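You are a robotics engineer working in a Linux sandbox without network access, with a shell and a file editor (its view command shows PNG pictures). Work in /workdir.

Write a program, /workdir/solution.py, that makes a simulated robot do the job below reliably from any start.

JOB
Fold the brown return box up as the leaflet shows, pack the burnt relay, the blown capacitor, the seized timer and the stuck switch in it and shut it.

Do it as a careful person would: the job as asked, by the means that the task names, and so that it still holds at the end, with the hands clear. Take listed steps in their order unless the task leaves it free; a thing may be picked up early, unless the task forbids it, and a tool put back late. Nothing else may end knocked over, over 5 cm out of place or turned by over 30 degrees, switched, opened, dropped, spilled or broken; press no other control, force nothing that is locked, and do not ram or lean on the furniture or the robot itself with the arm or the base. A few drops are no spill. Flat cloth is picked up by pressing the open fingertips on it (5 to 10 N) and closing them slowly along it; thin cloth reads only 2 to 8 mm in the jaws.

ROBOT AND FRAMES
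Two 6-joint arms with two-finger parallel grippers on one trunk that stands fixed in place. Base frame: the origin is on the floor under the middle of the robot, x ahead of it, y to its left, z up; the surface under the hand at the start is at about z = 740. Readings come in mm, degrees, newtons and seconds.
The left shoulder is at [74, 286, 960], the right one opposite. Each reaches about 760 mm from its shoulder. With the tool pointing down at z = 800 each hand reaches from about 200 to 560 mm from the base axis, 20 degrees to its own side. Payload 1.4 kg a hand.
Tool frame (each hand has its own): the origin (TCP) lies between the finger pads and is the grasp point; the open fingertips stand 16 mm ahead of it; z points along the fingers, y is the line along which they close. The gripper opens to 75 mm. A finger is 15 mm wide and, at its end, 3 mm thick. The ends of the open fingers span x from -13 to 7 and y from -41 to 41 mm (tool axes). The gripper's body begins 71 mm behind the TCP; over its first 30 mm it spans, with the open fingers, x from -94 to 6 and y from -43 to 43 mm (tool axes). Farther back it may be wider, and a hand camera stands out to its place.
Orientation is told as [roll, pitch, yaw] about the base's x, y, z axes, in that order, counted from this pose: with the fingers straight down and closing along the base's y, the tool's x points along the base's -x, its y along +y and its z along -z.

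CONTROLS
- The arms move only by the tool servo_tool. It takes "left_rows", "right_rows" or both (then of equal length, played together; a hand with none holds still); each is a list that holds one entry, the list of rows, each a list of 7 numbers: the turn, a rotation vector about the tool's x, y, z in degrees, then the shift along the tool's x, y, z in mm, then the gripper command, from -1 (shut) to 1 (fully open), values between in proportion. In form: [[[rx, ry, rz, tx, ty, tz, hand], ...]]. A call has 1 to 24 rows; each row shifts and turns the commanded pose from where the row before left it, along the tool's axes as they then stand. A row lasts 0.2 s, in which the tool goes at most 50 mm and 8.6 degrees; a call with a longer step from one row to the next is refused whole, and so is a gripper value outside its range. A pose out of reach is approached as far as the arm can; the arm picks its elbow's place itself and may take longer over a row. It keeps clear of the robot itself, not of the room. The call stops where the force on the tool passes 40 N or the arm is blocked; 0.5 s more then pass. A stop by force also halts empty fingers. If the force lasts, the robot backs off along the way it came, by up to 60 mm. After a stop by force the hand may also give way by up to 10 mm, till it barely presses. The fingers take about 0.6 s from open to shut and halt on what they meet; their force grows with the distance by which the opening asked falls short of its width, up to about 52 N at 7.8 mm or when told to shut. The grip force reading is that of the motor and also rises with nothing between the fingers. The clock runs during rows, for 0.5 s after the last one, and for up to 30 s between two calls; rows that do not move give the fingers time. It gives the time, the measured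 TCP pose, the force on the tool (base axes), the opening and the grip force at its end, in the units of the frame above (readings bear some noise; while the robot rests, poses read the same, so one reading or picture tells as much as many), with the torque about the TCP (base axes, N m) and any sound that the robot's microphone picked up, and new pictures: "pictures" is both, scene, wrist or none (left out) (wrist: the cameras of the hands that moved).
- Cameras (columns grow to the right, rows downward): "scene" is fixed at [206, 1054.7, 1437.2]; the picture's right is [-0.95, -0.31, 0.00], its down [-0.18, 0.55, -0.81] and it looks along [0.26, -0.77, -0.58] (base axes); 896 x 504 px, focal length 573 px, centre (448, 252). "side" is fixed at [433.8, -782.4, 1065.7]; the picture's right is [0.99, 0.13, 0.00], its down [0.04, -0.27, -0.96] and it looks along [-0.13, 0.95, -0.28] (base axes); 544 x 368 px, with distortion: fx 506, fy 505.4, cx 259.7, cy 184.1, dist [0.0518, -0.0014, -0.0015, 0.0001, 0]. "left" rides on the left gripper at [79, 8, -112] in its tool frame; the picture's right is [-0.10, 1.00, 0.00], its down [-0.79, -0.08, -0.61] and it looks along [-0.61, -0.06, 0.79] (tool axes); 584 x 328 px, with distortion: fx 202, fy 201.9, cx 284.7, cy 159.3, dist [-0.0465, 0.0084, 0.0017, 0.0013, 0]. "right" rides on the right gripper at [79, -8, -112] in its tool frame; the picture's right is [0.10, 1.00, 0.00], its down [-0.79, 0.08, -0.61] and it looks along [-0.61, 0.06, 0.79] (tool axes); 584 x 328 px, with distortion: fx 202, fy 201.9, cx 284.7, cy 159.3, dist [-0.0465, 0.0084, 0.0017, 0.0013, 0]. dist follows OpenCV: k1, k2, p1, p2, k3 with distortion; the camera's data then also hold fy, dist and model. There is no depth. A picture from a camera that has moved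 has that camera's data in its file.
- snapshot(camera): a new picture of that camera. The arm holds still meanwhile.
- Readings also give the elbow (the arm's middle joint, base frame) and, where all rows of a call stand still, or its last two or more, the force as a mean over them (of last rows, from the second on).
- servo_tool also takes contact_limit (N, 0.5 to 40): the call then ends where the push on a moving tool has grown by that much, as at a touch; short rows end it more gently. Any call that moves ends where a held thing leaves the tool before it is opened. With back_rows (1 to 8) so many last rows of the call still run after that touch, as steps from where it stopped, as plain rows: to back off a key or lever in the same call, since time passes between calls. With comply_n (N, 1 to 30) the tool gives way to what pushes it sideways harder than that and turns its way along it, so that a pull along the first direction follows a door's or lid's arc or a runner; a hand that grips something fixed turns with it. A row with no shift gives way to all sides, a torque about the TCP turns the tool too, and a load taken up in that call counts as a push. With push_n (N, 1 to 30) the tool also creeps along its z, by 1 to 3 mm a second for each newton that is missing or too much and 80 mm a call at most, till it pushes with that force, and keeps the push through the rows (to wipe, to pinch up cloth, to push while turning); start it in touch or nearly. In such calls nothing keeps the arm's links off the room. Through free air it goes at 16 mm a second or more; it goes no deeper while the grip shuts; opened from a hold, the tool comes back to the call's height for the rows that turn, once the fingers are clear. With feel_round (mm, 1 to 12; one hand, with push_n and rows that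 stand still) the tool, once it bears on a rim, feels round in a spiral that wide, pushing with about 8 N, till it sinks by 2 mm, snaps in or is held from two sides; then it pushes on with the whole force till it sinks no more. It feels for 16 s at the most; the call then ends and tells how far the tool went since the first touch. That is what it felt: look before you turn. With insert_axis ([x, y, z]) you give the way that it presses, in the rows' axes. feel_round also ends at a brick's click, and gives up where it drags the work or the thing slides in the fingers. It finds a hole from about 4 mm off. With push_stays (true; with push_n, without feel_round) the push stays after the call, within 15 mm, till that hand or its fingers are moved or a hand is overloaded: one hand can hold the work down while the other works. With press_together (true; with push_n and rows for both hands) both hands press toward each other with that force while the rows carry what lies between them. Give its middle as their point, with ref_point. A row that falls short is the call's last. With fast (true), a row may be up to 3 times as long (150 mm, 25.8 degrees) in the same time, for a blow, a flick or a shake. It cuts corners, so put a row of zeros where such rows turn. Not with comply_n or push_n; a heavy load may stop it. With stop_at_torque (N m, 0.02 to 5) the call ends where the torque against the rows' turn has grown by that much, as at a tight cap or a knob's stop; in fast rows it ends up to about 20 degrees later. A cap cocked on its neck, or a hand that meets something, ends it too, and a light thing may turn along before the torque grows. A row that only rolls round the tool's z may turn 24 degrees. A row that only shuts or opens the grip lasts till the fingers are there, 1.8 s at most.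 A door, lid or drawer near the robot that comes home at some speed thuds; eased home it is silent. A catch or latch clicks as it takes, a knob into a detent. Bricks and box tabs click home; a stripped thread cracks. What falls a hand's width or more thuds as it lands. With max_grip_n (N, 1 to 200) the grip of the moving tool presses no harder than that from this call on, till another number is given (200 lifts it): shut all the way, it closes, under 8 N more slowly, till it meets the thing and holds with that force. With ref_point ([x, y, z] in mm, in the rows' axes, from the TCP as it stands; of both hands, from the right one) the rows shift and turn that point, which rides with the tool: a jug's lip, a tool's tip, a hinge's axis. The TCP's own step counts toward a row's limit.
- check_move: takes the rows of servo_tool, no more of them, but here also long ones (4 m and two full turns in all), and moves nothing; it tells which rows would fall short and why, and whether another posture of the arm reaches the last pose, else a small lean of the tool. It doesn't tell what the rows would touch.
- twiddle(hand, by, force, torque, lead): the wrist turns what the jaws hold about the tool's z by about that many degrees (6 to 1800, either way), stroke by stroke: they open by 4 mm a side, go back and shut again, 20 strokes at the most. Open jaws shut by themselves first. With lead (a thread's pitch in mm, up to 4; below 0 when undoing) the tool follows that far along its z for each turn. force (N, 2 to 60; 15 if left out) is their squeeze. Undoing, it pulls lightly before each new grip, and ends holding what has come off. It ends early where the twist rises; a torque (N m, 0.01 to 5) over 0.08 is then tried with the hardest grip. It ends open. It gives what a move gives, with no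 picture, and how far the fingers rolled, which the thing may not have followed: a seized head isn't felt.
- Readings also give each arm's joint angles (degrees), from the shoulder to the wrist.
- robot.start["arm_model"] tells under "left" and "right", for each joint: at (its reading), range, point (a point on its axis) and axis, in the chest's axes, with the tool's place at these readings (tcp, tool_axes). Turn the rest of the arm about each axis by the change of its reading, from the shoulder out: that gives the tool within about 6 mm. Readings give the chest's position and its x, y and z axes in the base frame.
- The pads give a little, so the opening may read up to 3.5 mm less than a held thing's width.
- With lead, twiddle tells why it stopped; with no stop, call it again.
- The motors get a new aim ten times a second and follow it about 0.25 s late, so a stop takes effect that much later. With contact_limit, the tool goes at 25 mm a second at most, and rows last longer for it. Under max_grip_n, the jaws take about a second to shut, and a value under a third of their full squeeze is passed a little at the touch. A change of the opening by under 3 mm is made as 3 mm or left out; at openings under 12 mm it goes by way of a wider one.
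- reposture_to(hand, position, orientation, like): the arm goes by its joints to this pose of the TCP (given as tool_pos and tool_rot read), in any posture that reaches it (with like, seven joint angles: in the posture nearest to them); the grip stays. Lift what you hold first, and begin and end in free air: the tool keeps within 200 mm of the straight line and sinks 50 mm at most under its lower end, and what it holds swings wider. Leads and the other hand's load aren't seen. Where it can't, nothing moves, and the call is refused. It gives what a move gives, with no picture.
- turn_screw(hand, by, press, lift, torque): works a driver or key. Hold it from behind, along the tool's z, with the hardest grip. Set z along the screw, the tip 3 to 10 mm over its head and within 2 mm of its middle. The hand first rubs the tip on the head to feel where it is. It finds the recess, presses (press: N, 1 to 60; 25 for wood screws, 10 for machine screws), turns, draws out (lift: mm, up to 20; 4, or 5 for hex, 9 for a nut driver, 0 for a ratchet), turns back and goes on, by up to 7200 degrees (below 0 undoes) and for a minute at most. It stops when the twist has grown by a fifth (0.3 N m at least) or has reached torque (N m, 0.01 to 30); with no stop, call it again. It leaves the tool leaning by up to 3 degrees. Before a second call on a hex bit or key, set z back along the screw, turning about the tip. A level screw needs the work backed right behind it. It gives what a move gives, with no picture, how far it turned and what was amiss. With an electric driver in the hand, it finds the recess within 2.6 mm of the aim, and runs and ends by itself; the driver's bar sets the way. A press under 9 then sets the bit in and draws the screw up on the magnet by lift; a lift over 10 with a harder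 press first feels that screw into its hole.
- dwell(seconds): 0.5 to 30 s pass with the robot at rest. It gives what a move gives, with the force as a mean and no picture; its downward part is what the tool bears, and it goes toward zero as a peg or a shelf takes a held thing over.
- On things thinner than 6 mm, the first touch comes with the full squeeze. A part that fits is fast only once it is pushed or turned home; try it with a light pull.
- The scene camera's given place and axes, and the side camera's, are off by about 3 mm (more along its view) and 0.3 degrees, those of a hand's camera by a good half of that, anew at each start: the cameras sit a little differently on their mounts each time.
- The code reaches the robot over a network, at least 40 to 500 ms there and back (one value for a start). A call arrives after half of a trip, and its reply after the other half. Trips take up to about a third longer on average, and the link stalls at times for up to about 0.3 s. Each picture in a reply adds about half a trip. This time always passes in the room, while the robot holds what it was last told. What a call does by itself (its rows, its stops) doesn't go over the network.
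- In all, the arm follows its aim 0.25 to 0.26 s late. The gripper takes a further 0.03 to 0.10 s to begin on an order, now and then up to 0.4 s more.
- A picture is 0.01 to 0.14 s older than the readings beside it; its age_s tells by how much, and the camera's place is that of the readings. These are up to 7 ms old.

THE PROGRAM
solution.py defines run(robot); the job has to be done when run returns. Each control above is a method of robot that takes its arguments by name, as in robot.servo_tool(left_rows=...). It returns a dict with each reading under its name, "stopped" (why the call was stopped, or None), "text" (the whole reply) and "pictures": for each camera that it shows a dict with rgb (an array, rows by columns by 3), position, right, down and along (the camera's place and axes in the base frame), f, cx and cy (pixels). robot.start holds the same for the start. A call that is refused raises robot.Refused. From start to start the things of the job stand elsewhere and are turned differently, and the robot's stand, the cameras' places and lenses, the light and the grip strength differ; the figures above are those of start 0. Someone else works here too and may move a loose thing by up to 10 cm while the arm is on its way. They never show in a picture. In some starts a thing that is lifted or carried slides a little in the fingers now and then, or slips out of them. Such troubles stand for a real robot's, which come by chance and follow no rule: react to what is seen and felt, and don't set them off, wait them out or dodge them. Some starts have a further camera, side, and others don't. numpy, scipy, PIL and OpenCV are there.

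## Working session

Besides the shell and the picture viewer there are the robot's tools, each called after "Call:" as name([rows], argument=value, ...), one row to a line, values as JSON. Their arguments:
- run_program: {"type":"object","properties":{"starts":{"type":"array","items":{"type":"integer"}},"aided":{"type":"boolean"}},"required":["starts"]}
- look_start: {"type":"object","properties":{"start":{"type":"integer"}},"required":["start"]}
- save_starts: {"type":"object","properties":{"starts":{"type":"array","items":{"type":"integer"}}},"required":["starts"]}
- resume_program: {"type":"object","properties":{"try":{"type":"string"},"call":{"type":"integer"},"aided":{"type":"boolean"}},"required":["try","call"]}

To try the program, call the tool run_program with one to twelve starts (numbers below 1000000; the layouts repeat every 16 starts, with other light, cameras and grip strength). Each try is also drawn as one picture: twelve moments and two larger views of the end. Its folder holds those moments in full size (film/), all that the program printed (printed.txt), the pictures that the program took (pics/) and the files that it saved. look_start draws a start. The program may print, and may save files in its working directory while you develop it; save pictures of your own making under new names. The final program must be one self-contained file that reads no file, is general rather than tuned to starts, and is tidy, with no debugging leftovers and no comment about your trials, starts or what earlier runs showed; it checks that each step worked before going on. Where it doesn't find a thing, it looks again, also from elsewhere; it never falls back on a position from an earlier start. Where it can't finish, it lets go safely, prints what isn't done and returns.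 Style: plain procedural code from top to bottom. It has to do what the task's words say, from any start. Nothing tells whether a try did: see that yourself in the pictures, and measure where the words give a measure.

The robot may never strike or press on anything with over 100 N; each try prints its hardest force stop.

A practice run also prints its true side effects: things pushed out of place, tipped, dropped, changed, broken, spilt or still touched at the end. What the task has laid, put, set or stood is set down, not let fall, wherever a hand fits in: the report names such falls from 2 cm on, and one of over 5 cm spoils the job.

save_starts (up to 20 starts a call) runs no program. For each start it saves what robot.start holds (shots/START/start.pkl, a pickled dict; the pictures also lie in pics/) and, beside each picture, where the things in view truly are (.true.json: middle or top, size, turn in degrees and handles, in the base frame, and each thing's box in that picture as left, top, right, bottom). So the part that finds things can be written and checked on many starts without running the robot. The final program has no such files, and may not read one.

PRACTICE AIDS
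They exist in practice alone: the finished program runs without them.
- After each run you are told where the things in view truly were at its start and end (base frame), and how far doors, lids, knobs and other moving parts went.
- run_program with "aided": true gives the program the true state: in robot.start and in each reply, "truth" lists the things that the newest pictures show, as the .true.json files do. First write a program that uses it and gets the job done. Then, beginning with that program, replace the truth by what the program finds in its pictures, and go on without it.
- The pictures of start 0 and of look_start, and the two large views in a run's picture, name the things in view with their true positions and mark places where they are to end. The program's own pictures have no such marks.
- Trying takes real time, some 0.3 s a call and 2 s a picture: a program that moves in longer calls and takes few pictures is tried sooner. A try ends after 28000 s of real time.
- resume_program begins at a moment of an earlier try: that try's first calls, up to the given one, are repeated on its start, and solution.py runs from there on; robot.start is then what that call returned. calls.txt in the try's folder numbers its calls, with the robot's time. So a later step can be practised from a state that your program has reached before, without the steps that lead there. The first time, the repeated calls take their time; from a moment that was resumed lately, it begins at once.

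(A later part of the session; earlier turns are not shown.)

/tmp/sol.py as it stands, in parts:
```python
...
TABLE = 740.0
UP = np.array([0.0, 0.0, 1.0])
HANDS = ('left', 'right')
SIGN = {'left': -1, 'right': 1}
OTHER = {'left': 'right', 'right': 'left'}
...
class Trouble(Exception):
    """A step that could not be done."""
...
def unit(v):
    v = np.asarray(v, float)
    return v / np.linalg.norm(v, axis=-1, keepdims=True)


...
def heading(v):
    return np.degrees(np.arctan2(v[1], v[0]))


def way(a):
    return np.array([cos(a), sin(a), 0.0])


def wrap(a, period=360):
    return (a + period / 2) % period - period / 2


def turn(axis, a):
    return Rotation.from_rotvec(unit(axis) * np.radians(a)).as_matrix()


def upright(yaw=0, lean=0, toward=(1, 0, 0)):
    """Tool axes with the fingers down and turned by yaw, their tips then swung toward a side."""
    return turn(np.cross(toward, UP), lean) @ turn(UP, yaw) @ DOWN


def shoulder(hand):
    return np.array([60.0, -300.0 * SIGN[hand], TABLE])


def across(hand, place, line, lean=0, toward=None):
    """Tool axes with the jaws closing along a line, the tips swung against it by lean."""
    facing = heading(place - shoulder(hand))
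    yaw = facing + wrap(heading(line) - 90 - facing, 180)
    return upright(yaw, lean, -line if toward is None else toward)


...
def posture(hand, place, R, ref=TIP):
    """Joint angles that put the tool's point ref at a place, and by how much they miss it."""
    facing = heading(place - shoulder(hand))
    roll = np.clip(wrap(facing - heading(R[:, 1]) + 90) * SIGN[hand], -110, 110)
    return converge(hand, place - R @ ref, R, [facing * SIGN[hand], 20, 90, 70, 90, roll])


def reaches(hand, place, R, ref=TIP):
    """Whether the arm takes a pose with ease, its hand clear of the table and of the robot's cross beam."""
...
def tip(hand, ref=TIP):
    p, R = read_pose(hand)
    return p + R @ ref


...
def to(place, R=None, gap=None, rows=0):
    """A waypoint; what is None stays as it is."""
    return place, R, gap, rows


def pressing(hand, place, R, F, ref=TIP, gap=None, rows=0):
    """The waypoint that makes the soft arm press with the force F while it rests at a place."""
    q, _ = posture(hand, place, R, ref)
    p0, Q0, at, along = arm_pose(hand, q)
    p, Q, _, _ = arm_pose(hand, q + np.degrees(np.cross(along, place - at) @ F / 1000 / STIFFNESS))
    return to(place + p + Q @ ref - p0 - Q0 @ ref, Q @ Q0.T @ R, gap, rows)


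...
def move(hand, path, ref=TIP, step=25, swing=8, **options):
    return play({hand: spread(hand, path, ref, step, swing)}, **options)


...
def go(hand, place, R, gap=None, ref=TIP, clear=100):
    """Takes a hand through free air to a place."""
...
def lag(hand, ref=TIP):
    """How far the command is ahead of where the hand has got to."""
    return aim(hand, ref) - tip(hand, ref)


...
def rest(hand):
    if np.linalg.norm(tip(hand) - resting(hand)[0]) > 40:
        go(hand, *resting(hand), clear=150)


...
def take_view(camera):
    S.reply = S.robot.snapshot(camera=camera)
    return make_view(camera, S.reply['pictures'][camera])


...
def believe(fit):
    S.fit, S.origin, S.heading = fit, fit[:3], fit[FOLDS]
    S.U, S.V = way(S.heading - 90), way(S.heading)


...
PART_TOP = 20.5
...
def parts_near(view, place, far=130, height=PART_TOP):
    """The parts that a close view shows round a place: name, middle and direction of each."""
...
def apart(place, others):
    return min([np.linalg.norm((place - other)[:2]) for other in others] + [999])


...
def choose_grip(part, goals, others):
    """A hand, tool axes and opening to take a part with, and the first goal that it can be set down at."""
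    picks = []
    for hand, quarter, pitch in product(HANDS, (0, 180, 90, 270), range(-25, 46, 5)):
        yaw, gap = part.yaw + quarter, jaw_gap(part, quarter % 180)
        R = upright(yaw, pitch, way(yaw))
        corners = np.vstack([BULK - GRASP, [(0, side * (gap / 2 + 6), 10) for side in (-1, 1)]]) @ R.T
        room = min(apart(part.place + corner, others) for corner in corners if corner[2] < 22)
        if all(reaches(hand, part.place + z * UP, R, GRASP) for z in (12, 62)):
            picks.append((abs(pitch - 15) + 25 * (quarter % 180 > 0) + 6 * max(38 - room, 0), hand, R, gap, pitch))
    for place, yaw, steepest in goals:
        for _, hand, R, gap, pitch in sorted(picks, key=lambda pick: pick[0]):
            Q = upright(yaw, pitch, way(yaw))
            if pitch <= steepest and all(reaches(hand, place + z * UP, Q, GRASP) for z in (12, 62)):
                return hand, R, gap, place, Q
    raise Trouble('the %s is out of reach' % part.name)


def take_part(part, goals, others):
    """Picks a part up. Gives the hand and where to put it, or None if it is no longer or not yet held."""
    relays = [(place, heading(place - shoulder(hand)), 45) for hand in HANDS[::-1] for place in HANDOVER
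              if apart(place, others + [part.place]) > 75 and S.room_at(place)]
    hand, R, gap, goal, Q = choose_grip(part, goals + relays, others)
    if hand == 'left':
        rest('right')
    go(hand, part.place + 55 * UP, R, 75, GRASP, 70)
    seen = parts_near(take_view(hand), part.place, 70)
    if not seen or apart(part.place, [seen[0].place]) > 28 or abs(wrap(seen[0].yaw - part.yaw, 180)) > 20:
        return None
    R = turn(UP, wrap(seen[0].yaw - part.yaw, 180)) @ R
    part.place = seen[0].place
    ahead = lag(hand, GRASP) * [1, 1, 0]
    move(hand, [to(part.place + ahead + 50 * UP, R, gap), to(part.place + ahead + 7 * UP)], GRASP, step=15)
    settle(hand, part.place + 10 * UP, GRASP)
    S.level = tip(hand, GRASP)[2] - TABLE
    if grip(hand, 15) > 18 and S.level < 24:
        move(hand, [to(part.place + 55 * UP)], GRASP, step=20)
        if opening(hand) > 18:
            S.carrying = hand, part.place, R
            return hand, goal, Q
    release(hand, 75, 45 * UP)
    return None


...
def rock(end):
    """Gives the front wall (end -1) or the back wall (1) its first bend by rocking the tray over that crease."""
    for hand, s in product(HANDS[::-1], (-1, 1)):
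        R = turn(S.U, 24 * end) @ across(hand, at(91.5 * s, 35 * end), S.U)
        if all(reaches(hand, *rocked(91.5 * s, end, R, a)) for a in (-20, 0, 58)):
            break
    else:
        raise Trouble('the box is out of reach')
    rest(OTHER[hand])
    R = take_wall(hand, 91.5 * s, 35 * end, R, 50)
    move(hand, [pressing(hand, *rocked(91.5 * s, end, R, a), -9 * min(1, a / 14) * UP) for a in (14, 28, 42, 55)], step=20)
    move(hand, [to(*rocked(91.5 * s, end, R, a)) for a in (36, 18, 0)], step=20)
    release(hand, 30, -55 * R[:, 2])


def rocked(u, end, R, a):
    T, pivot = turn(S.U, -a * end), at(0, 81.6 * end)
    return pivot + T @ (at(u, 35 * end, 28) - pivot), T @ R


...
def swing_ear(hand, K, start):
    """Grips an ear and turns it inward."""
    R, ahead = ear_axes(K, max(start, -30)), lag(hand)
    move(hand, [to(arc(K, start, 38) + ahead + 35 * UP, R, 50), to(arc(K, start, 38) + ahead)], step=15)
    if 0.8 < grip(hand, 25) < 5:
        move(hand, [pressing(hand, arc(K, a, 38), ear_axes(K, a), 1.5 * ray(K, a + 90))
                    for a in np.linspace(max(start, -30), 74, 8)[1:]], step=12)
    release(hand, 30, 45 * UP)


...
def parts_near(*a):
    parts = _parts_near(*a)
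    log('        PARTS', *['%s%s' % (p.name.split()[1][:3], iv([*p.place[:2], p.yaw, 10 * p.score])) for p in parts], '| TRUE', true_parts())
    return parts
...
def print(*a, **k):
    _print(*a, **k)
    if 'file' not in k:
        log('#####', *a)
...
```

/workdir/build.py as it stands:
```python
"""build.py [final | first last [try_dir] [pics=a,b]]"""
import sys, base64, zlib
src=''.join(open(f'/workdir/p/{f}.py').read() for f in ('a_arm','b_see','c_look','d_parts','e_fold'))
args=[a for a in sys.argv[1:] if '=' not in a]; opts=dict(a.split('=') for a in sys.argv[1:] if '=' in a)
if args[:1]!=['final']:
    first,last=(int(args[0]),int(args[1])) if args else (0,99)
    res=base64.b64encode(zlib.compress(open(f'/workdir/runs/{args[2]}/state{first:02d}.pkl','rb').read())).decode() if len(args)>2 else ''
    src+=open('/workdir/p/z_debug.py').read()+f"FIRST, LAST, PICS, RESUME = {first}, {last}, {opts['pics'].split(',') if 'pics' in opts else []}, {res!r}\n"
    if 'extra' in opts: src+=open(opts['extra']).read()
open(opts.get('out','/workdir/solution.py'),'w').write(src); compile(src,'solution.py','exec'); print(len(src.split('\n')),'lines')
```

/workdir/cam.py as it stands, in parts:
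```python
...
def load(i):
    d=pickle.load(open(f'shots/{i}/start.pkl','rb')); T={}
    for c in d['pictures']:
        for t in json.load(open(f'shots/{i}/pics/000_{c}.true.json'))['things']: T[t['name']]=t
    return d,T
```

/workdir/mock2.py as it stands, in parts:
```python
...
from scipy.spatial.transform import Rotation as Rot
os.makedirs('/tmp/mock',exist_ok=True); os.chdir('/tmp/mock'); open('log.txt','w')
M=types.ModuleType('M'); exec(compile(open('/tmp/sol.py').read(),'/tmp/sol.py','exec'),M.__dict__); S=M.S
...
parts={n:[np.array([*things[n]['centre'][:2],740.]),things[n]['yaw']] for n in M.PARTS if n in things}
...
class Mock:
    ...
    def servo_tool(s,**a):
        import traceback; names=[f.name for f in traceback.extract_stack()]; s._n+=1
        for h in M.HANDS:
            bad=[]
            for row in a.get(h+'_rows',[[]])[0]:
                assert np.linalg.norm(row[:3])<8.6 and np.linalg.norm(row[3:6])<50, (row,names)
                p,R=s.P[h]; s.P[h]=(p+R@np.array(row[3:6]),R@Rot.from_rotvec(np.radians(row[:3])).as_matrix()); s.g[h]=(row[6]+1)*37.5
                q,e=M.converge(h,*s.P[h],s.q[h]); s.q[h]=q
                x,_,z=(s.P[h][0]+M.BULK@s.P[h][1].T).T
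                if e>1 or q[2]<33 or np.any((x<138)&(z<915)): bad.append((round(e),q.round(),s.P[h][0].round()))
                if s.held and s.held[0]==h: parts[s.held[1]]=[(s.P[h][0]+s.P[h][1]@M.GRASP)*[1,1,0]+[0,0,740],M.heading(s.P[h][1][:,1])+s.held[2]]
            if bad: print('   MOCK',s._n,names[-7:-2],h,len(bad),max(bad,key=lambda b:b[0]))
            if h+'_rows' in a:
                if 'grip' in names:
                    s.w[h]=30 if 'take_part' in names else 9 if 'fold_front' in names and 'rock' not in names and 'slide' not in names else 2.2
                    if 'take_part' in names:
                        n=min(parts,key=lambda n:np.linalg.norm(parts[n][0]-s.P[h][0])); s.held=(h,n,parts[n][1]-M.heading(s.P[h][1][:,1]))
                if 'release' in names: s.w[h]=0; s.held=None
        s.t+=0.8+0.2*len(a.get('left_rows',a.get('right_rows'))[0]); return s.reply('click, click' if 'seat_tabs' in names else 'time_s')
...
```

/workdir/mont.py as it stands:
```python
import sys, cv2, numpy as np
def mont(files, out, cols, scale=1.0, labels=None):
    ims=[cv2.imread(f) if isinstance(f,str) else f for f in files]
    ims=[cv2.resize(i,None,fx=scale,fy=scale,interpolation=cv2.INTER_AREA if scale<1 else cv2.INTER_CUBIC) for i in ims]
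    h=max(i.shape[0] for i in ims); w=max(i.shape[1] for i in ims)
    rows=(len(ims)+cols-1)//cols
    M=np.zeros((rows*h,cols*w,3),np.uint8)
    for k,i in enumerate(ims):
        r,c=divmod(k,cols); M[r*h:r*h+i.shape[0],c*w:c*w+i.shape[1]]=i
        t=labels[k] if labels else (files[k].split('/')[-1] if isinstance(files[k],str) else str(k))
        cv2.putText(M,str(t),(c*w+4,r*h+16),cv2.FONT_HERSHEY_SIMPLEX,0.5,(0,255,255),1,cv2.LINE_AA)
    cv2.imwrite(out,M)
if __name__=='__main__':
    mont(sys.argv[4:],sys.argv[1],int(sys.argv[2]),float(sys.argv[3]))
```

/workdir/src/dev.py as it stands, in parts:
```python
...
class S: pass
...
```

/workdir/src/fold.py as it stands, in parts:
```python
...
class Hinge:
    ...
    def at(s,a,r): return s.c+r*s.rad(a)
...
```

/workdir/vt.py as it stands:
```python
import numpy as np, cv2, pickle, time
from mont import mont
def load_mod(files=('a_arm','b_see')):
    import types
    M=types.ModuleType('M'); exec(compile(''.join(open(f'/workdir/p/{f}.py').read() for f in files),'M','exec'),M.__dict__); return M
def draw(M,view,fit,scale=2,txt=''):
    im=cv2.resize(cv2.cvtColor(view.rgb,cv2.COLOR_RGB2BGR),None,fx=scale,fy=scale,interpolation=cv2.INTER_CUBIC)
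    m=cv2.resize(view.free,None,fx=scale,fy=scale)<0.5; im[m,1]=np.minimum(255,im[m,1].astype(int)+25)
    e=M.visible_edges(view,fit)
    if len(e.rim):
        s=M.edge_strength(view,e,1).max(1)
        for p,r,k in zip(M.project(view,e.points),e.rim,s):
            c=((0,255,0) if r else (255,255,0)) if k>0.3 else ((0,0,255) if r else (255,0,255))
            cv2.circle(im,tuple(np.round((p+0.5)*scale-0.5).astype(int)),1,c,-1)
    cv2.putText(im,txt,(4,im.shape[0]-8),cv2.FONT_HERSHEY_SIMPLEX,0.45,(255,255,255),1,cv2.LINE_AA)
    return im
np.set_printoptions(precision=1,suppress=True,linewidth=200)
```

```bash
cd /workdir && cat > t7.py <<'EOF'
from vt import *
M=load_mod(('a_arm','b_see','c_look','d_parts','e_fold')); S=M.S; UP=M.UP
for st in ((380,-170,90),(380,-150,90),(400,-170,90)):
  M.believe(np.r_[st[0],st[1],740,0,0,0,st[2],np.zeros(14)])
  for end in (-1,1):
    for hand in ('right','left'):
        for s in (-1,1):
            out=[]
            for lean in (0,10,18,24,30,36,42):
                R=M.turn(S.U,lean*end)@M.across(hand,M.at(91.5*s,35*end),S.U)
                ok=[a for a in range(-20,66,2) if M.reaches(hand,*M.rocked(91.5*s,end,R,a))]
                out.append((lean,ok[0],ok[-1]) if ok else None)
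            print(st,end,hand,s,out)
R=M.turn(S.U,-24)@M.across('right',M.at(-91.5,-35),S.U)
for a in (-20,0,20,40,58): print(a,M.posture('right',*M.rocked(-91.5,-1,R,a)))
R=M.turn(S.U,-24)@M.across('right',M.at(91.5,-35),S.U)
for a in (-20,0,20,40,58): print(a,M.posture('right',*M.rocked(91.5,-1,R,a)))
EOF
python3 t7.py
```

```text
(380, -170, 90) -1 right -1 [(0, -20, 50), (10, -20, 58), (18, -20, 64), (24, -18, 64), (30, -14, 64), (36, -10, 64), (42, -6, 64)]
(380, -170, 90) -1 right 1 [(0, -20, 58), (10, -20, 64), (18, -20, 64), (24, -18, 64), (30, -12, 64), (36, -6, 64), (42, 0, 64)]
(380, -170, 90) -1 left -1 [(0, -20, -18), (10, -20, -10), (18, -20, -2), (24, -20, 4), (30, -20, 8), (36, -16, 14), (42, -10, 18)]
(380, -170, 90) -1 left 1 [None, None, None, None, (30, -20, -20), (36, -16, -14), (42, -10, -8)]
(380, -170, 90) 1 right -1 [(0, -20, 44), (10, -20, 52), (18, -20, 58), (24, -20, 64), (30, -20, 64), (36, -16, 64), (42, -10, 64)]
(380, -170, 90) 1 right 1 [(0, -20, 20), (10, -20, 28), (18, -20, 36), (24, -20, 40), (30, -20, 44), (36, -16, 50), (42, -10, 54)]
(380, -170, 90) 1 left -1 [(0, 4, 64), (10, 14, 64), (18, 20, 64), (24, 26, 64), (30, 30, 64), (36, 36, 64), (42, 40, 64)]
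(380, -170, 90) 1 left 1 [(0, 32, 64), (10, 42, 64), (18, 48, 64), (24, 54, 64), (30, 58, 64), (36, 64, 64), None]
(380, -150, 90) -1 right -1 [(0, -20, 54), (10, -20, 62), (18, -20, 64), (24, -18, 64), (30, -14, 64), (36, -10, 64), (42, -6, 64)]
(380, -150, 90) -1 right 1 [(0, -20, 62), (10, -20, 64), (18, -18, 64), (24, -14, 64), (30, -8, 64), (36, -2, 64), (42, 4, 64)]
(380, -150, 90) -1 left -1 [(0, -20, -14), (10, -20, -6), (18, -20, 2), (24, -20, 8), (30, -20, 12), (36, -16, 18), (42, -10, 22)]
(380, -150, 90) -1 left 1 [None, None, None, None, (30, -20, -16), (36, -16, -10), (42, -10, -4)]
(380, -150, 90) 1 right -1 [(0, -20, 40), (10, -20, 48), (18, -20, 54), (24, -20, 60), (30, -20, 64), (36, -16, 64), (42, -10, 64)]
(380, -150, 90) 1 right 1 [(0, -20, 16), (10, -20, 24), (18, -20, 30), (24, -20, 36), (30, -20, 40), (36, -16, 46), (42, -10, 50)]
(380, -150, 90) 1 left -1 [(0, 0, 64), (10, 10, 64), (18, 16, 64), (24, 22, 64), (30, 26, 64), (36, 32, 64), (42, 36, 64)]
(380, -150, 90) 1 left 1 [(0, 30, 64), (10, 38, 64), (18, 46, 64), (24, 50, 64), (30, 56, 64), (36, 60, 64), None]
(400, -170, 90) -1 right -1 [(0, -20, 52), (10, -20, 60), (18, -20, 64), (24, -18, 64), (30, -14, 64), (36, -10, 64), (42, -6, 64)]
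(400, -170, 90) -1 right 1 [(0, -20, 60), (10, -20, 64), (18, -16, 64), (24, -12, 64), (30, -6, 64), (36, 0, 64), (42, 4, 64)]
(400, -170, 90) -1 left -1 [(0, -20, -20), (10, -20, -12), (18, -20, -4), (24, -20, 2), (30, -20, 6), (36, -16, 12), (42, -10, 16)]
(400, -170, 90) -1 left 1 [None, None, None, None, None, None, None]
(400, -170, 90) 1 right -1 [(0, -20, 42), (10, -20, 50), (18, -20, 56), (24, -20, 62), (30, -20, 64), (36, -16, 64), (42, -10, 64)]
(400, -170, 90) 1 right 1 [(0, -20, 14), (10, -20, 22), (18, -20, 30), (24, -20, 34), (30, -20, 38), (36, -16, 44), (42, -10, 48)]
(400, -170, 90) 1 left -1 [(0, 6, 64), (10, 16, 64), (18, 22, 64), (24, 28, 64), (30, 32, 64), (36, 38, 64), (42, 42, 64)]
(400, -170, 90) 1 left 1 [(0, 38, 64), (10, 46, 64), (18, 54, 64), (24, 58, 64), (30, 64, 64), None, None]
-20 (array([ 46.3,  56.7,  97.3,  61. , 118.7, -34.5]), np.float64(0.00039320172708183753))
0 (array([ 40.1,  36. , 115.3,  44.7, 108.1, -47.3]), np.float64(0.0066218697453786215))
20 (array([ 29.3,  18.9, 128.7,  34.3,  93.5, -60.6]), np.float64(0.003309550965455813))
40 (array([ 13.2,   9.2, 136.3,  30.7,  74.4, -76.3]), np.float64(0.014945429904702278))
58 (array([ -3.7,  11. , 136.7,  34.8,  56.1, -94.4]), np.float64(0.0003562001814673318))
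-20 (array([ 31.1,  94.9,  12.9,  88. , 126.6, -50.3]), np.float64(35.43204844793977))
0 (array([ 25.9,  63.9,  60.1,  67. , 111.5, -62. ]), np.float64(0.03261952530576588))
20 (array([ 17.9,  49.8,  76.2,  55.2,  93.8, -72.1]), np.float64(0.0006461103496703929))
40 (array([  7.7,  43.2,  83.8,  50.8,  74.1, -82. ]), np.float64(0.015908943848582758))
58 (array([ -2.1,  44.3,  84.1,  53.1,  56. , -92.6]), np.float64(0.0016450457357973904))
```

```bash
cd /workdir && python3 - <<'EOF'
s=open('p/e_fold.py').read()
s=s.replace("for a in (-20, 0, 58)):","for a in (-8, 0, 58)):")
s=s.replace("""                    for a in np.linspace(max(start, -30), 74, 8)[1:]], step=12)""","""                    for a in np.linspace(max(start, -30), 68, 8)[1:]], step=12)""")
open('p/e_fold.py','w').write(s)
EOF
python3 build.py 0 99 out=/tmp/sol.py && time python3 mock2.py 0; python3 mock2.py 0 soft
```

```text
1753 lines
layout 0 [341. 112.   4.] 4
The box is folded, packed and shut.
0:0/119s 1:69/42s 2:95/37s 3:120/28s 4:135/27s 5:150/28s 6:165/28s 7:180/78s 8:224/19s 9:234/38s 10:256/21s 11:271/38s 12:292/20s 13:302/80s 14:361/36s  real 8
time 648.5000000000005 calls 381 pics 81 pushes 1
layout 0 [341. 112.   4.] 4
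The box is folded, packed and shut.
0:0/119s 1:69/42s 2:92/43s 3:116/29s 4:131/29s 5:146/29s 6:161/29s 7:176/86s 8:219/19s 9:229/40s 10:249/20s 11:260/40s 12:280/21s 13:290/80s 14:349/38s  real 8
time 673.7000000000011 calls 369 pics 81 pushes 1
real	0m8.543s
user	0m8.426s
sys	0m0.103s
```

```bash
cd /workdir && sed -i "s#os.makedirs('/tmp/mock',exist_ok=True); os.chdir('/tmp/mock')#d='/tmp/mock/'+sys.argv[1]; os.makedirs(d,exist_ok=True); os.chdir(d)#" mock2.py && seq 1 15 | xargs -P2 -I{} sh -c 'python3 mock2.py {} > /tmp/mock_{}.txt 2>&1'; for i in $(seq 1 15); do cut -c1-220 /tmp/mock_$i.txt | grep -v "^0:0" ; done
```

```text
layout 1 [501. 103.  93.] 4
Trouble when trying to clear the table: the seized timer is out of reach.
Trouble when trying to clear the table: the seized timer is out of reach.
Trouble when trying to clear the table: the seized timer is out of reach.
Trouble when trying to clear the table: the seized timer is out of reach.
Not done: clear the table, raise the left side, raise the right side, fold in the right front ear, fold in the right back ear, fold in the left front ear, fold in the left back ear, fold the front wall, bend the back wal
time 66.30000000000001 calls 28 pics 9 pushes 0
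layout 2 [365. 168.  -3.] 4
   MOCK 4 ['park_parts', 'take_part', 'go', 'move', 'play'] right 2 (0, array([ 46.,  17., 121.,  45., 106.,  74.]), array([ 257., -103.,  825.]))
The box is folded, packed and shut.
time 638.4000000000004 calls 373 pics 80 pushes 2
layout 3 [396. 269.  18.] 4
The box is folded, packed and shut.
time 646.7000000000005 calls 378 pics 81 pushes 3
layout 4 [395. 129.   0.] 4
The box is folded, packed and shut.
time 639.2000000000004 calls 374 pics 80 pushes 2
layout 5 [414. 271. 143.] 4
The box is folded, packed and shut.
time 713.3000000000012 calls 410 pics 87 pushes 9
layout 6 [305. 264. -19.] 4
The box is folded, packed and shut.
time 637.9000000000004 calls 378 pics 81 pushes 3
layout 7 [387. 219.  87.] 4
The box is folded, packed and shut.
time 692.2000000000008 calls 395 pics 84 pushes 6
layout 8 [312.  97.  -4.] 4
The box is folded, packed and shut.
time 657.9000000000005 calls 381 pics 81 pushes 3
layout 9 [347. 311.  -7.] 4
The box is folded, packed and shut.
time 649.7000000000005 calls 379 pics 81 pushes 3
layout 10 [404. 145.  14.] 4
The box is folded, packed and shut.
time 630.0000000000003 calls 373 pics 80 pushes 2
layout 11 [338. 290. -18.] 4
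The box is folded, packed and shut.
time 646.3000000000004 calls 379 pics 81 pushes 3
layout 12 [482.  32. -72.] 4
The box is folded, packed and shut.
time 669.7000000000005 calls 386 pics 83 pushes 4
layout 13 [308. 142.  -7.] 4
The box is folded, packed and shut.
time 635.0000000000005 calls 373 pics 80 pushes 2
layout 14 [396. 243.   9.] 4
The box is folded, packed and shut.
time 684.3000000000009 calls 395 pics 83 pushes 3
layout 15 [451. 243.  13.] 4
Trouble when trying to clear the table: the blown capacitor is out of reach.
Trouble when trying to clear the table: the blown capacitor is out of reach.
Trouble when trying to clear the table: the blown capacitor is out of reach.
Trouble when trying to clear the table: the blown capacitor is out of reach.
Not done: clear the table, raise the left side, raise the right side, fold in the right front ear, fold in the right back ear, fold in the left front ear, fold in the left back ear, fold the front wall, bend the back wal
time 97.69999999999999 calls 45 pics 11 pushes 0
```

```bash
cd /workdir && cat > t8.py <<'EOF'
from vt import *
import json,glob
M=load_mod(('a_arm','b_see','c_look','d_parts','e_fold')); S=M.S; UP=M.UP
sh=M.shoulder('right')
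for roll in (0,30,60,90,-30,-60,-90):
    out=[]
    for lean in (20,30,35,40,45,50,55,60,65,70):
        R=M.upright(0,lean,(1,0,0))@M.turn(UP,roll)
        ok=[d for d in range(500,800,4) if M.reaches('right',sh+[d,0,14],R,M.GRASP)]
        out.append((lean,ok[-1] if ok else None))
    print(roll,out)
for L in range(16):
    things={}
    for f in glob.glob(f'/workdir/shots/{L}/pics/*.true.json'):
        for t in json.load(open(f))['things']: things[t['name']]=t
    o=[]
    for n in M.PARTS:
        p=np.array([*things[n]['centre'][:2],740])
        d=[np.linalg.norm(p-M.shoulder(h)) for h in M.HANDS]; h=M.HANDS[int(np.argmin(d))]
        o.append('%s(%d,%d) %s d%d rel%d'%(n.split()[1][:3],*p[:2],h[0],min(d),M.wrap(things[n]['yaw']-M.heading(p-M.shoulder(h)),180)))
    print(L,*o,sep='   ')
EOF
python3 t8.py
```

```text
0 [(20, 560), (30, 604), (35, 624), (40, 644), (45, 660), (50, None), (55, None), (60, None), (65, None), (70, None)]
30 [(20, 564), (30, 608), (35, 628), (40, 648), (45, 664), (50, None), (55, None), (60, None), (65, None), (70, None)]
60 [(20, 580), (30, 620), (35, 640), (40, 660), (45, 676), (50, 692), (55, 704), (60, None), (65, None), (70, None)]
90 [(20, 600), (30, 640), (35, 660), (40, 676), (45, 692), (50, 704), (55, 716), (60, 724), (65, None), (70, None)]
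-30 [(20, 564), (30, 608), (35, 628), (40, 648), (45, 664), (50, None), (55, None), (60, None), (65, None), (70, None)]
-60 [(20, 580), (30, 620), (35, 640), (40, 660), (45, 676), (50, 692), (55, 704), (60, None), (65, None), (70, None)]
-90 [(20, 600), (30, 640), (35, 660), (40, 676), (45, 692), (50, 704), (55, 716), (60, 724), (65, None), (70, None)]
0   rel(310,-73) r d337 rel53   cap(442,-248) r d385 rel-86   tim(530,-114) r d505 rel-86   swi(207,-96) r d251 rel14
1   rel(472,-161) r d434 rel67   cap(412,-331) r d353 rel76   tim(698,-195) r d646 rel61   swi(430,-251) r d373 rel46
2   rel(273,-108) r d286 rel-10   cap(329,-195) r d288 rel-10   tim(500,-142) r d467 rel-74   swi(399,-243) r d343 rel-81
3   rel(429,-23) r d461 rel37   cap(494,-51) r d500 rel71   tim(365,-216) r d316 rel-16   swi(517,78) l d508 rel-67
4   rel(224,-179) r d203 rel34   cap(380,-103) r d375 rel73   tim(334,-288) r d274 rel-16   swi(219,-88) r d265 rel49
5   rel(537,-138) r d503 rel9   cap(316,-166) r d288 rel-81   tim(339,56) l d370 rel39   swi(296,-6) r d377 rel-32
6   rel(305,-261) r d248 rel-24   cap(446,-33) r d469 rel33   tim(455,-112) r d437 rel-17   swi(277,-183) r d246 rel34
7   rel(337,-135) r d322 rel-29   cap(487,-4) r d519 rel-5   tim(271,2) l d365 rel51   swi(182,100) l d234 rel-61
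8   rel(457,-112) r d439 rel14   cap(372,-146) r d347 rel-56   tim(378,-219) r d328 rel76   swi(259,-134) r d259 rel-80
9   rel(203,123) l d227 rel-49   cap(440,-155) r d406 rel-52   tim(348,54) l d378 rel-71   swi(312,-46) r d357 rel-50
10   rel(551,-207) r d499 rel38   cap(293,-161) r d271 rel-50   tim(460,-104) r d445 rel-77   swi(608,-135) r d572 rel-25
11   rel(219,42) l d303 rel49   cap(472,-237) r d416 rel-20   tim(278,-219) r d232 rel-60   swi(384,47) l d411 rel34
12   rel(267,-26) r d343 rel46   cap(252,-307) r d192 rel0   tim(395,-328) r d336 rel84   swi(311,-240) r d258 rel0
13   rel(357,-78) r d370 rel31   cap(322,-308) r d262 rel20   tim(426,-158) r d392 rel55   swi(455,-299) r d395 rel-74
14   rel(622,31) l d623 rel-55   cap(410,16) l d450 rel7   tim(524,38) l d532 rel31   swi(453,-51) r d465 rel-29
15   rel(502,-34) r d515 rel61   cap(693,48) l d681 rel-8   tim(594,-156) r d553 rel0   swi(411,-137) r d387 rel-40
```

```bash
cd /workdir && python3 - <<'EOF'
s=open('p/d_parts.py').read()
s=s.replace("""                return hand, R, gap, place, Q
    raise Trouble('the %s is out of reach' % part.name)

""","""                return hand, R, gap, place, Q
    return None


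def draw_nearer(part, others):
    \"\"\"Presses the fingertips on a part that lies too far off to be gripped, and draws it over the table.\"\"\"
    hand = min(HANDS, key=lambda hand: apart(part.place, [shoulder(hand)]))
    out, top = part.place - shoulder(hand), PART_TOP * UP
    axes = [upright(heading(out) + 90 * SIGN[hand], lean, out) for lean in range(30, 61, 5)]
    axes = [R for R in axes if all(reaches(hand, part.place + z * UP, R) for z in (15, 55))]
    pulls = [r * way(a) for r in (50, 80, 110) for a in range(0, 360, 15)]
    pulls = [pull for pull in pulls if pull @ out < 0 and all(
        S.room_at(part.place + k * pull) and apart(part.place + k * pull, others) > 55 for k in (0.5, 1))]
    if not axes or not pulls:
        raise Trouble('the %s is out of reach' % part.name)
    R, pull = axes[0], min(pulls, key=lambda pull: apart(part.place + pull, map(shoulder, HANDS)))
    rest(OTHER[hand])
    go(hand, part.place + top + 35 * UP, R, 0, clear=70)
    seen = parts_near(take_view(hand), part.place, 70)
    if seen and apart(part.place, [seen[0].place]) < 28:
        start = seen[0].place + top + lag(hand) * [1, 1, 0]
        move(hand, [to(start + 12 * UP), pressing(hand, start, R, -4 * UP)], step=10)
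        move(hand, [pressing(hand, start + k * pull, R, 2 * unit(pull) - 4 * UP) for k in (0, 0.5, 1)], step=12)
        part.place = tip(hand) * [1, 1, 0] + TABLE * UP
        move(hand, [to(tip(hand), R), to(tip(hand) + 60 * UP)])

""")
s=s.replace("""    hand, R, gap, goal, Q = choose_grip(part, goals + relays, others)
""","""    choice = choose_grip(part, goals + relays, others)
    if not choice:
        return draw_nearer(part, others)
    hand, R, gap, goal, Q = choice
""")
open('p/d_parts.py','w').write(s)
s=open('mock2.py').read()
s=s.replace("""                if 'release' in names""","""                if 'draw_nearer' in names and 'go' not in names and 'rest' not in names:
                    n=min(parts,key=lambda n:np.linalg.norm(parts[n][0]-s.P[h][0])); parts[n][0]=(s.P[h][0]+s.P[h][1]@M.TIP)*[1,1,0]+[0,0,740]; print('drawn',n,parts[n][0])
                if 'release' in names""")
open('mock2.py','w').write(s)
EOF
python3 build.py 0 0 out=/tmp/sol.py; python3 mock2.py 1;  python3 mock2.py 15; python3 mock2.py 15 soft
```

```text
1779 lines
layout 1 [501. 103.  93.] 4
drawn seized timer [ 698. -195.  740.]
drawn burnt relay [ 591.7 -223.5  740. ]
drawn burnt relay [ 591.7 -223.5  740. ]
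drawn seized timer [ 698. -195.  740.]
drawn burnt relay [ 587.9 -195.   740. ]
drawn burnt relay [ 587.9 -195.   740. ]
drawn seized timer [ 697.9 -195.   740. ]
drawn seized timer [ 587.9 -195.   740. ]
drawn seized timer [ 587.9 -195.   740. ]
The box is folded, packed and shut.
0:0/226s  real 9
time 231.79999999999993 calls 123 pics 24 pushes 9
layout 15 [451. 243.  13.] 4
drawn blown capacitor [693.  48. 740.]
drawn blown capacitor [586.7  76.5 740. ]
drawn blown capacitor [586.7  76.5 740. ]
The box is folded, packed and shut.
0:0/165s  real 5
time 170.20000000000007 calls 89 pics 16 pushes 5
layout 15 [451. 243.  13.] 4
drawn blown capacitor [668.3  56.8 740. ]
drawn blown capacitor [551.   90.9 740. ]
drawn blown capacitor [551.   90.9 740. ]
The box is folded, packed and shut.
0:0/167s  real 5
time 172.20000000000007 calls 89 pics 16 pushes 5
```

```bash
cd /workdir && python3 build.py 0 99
```

```text
1779 lines
```

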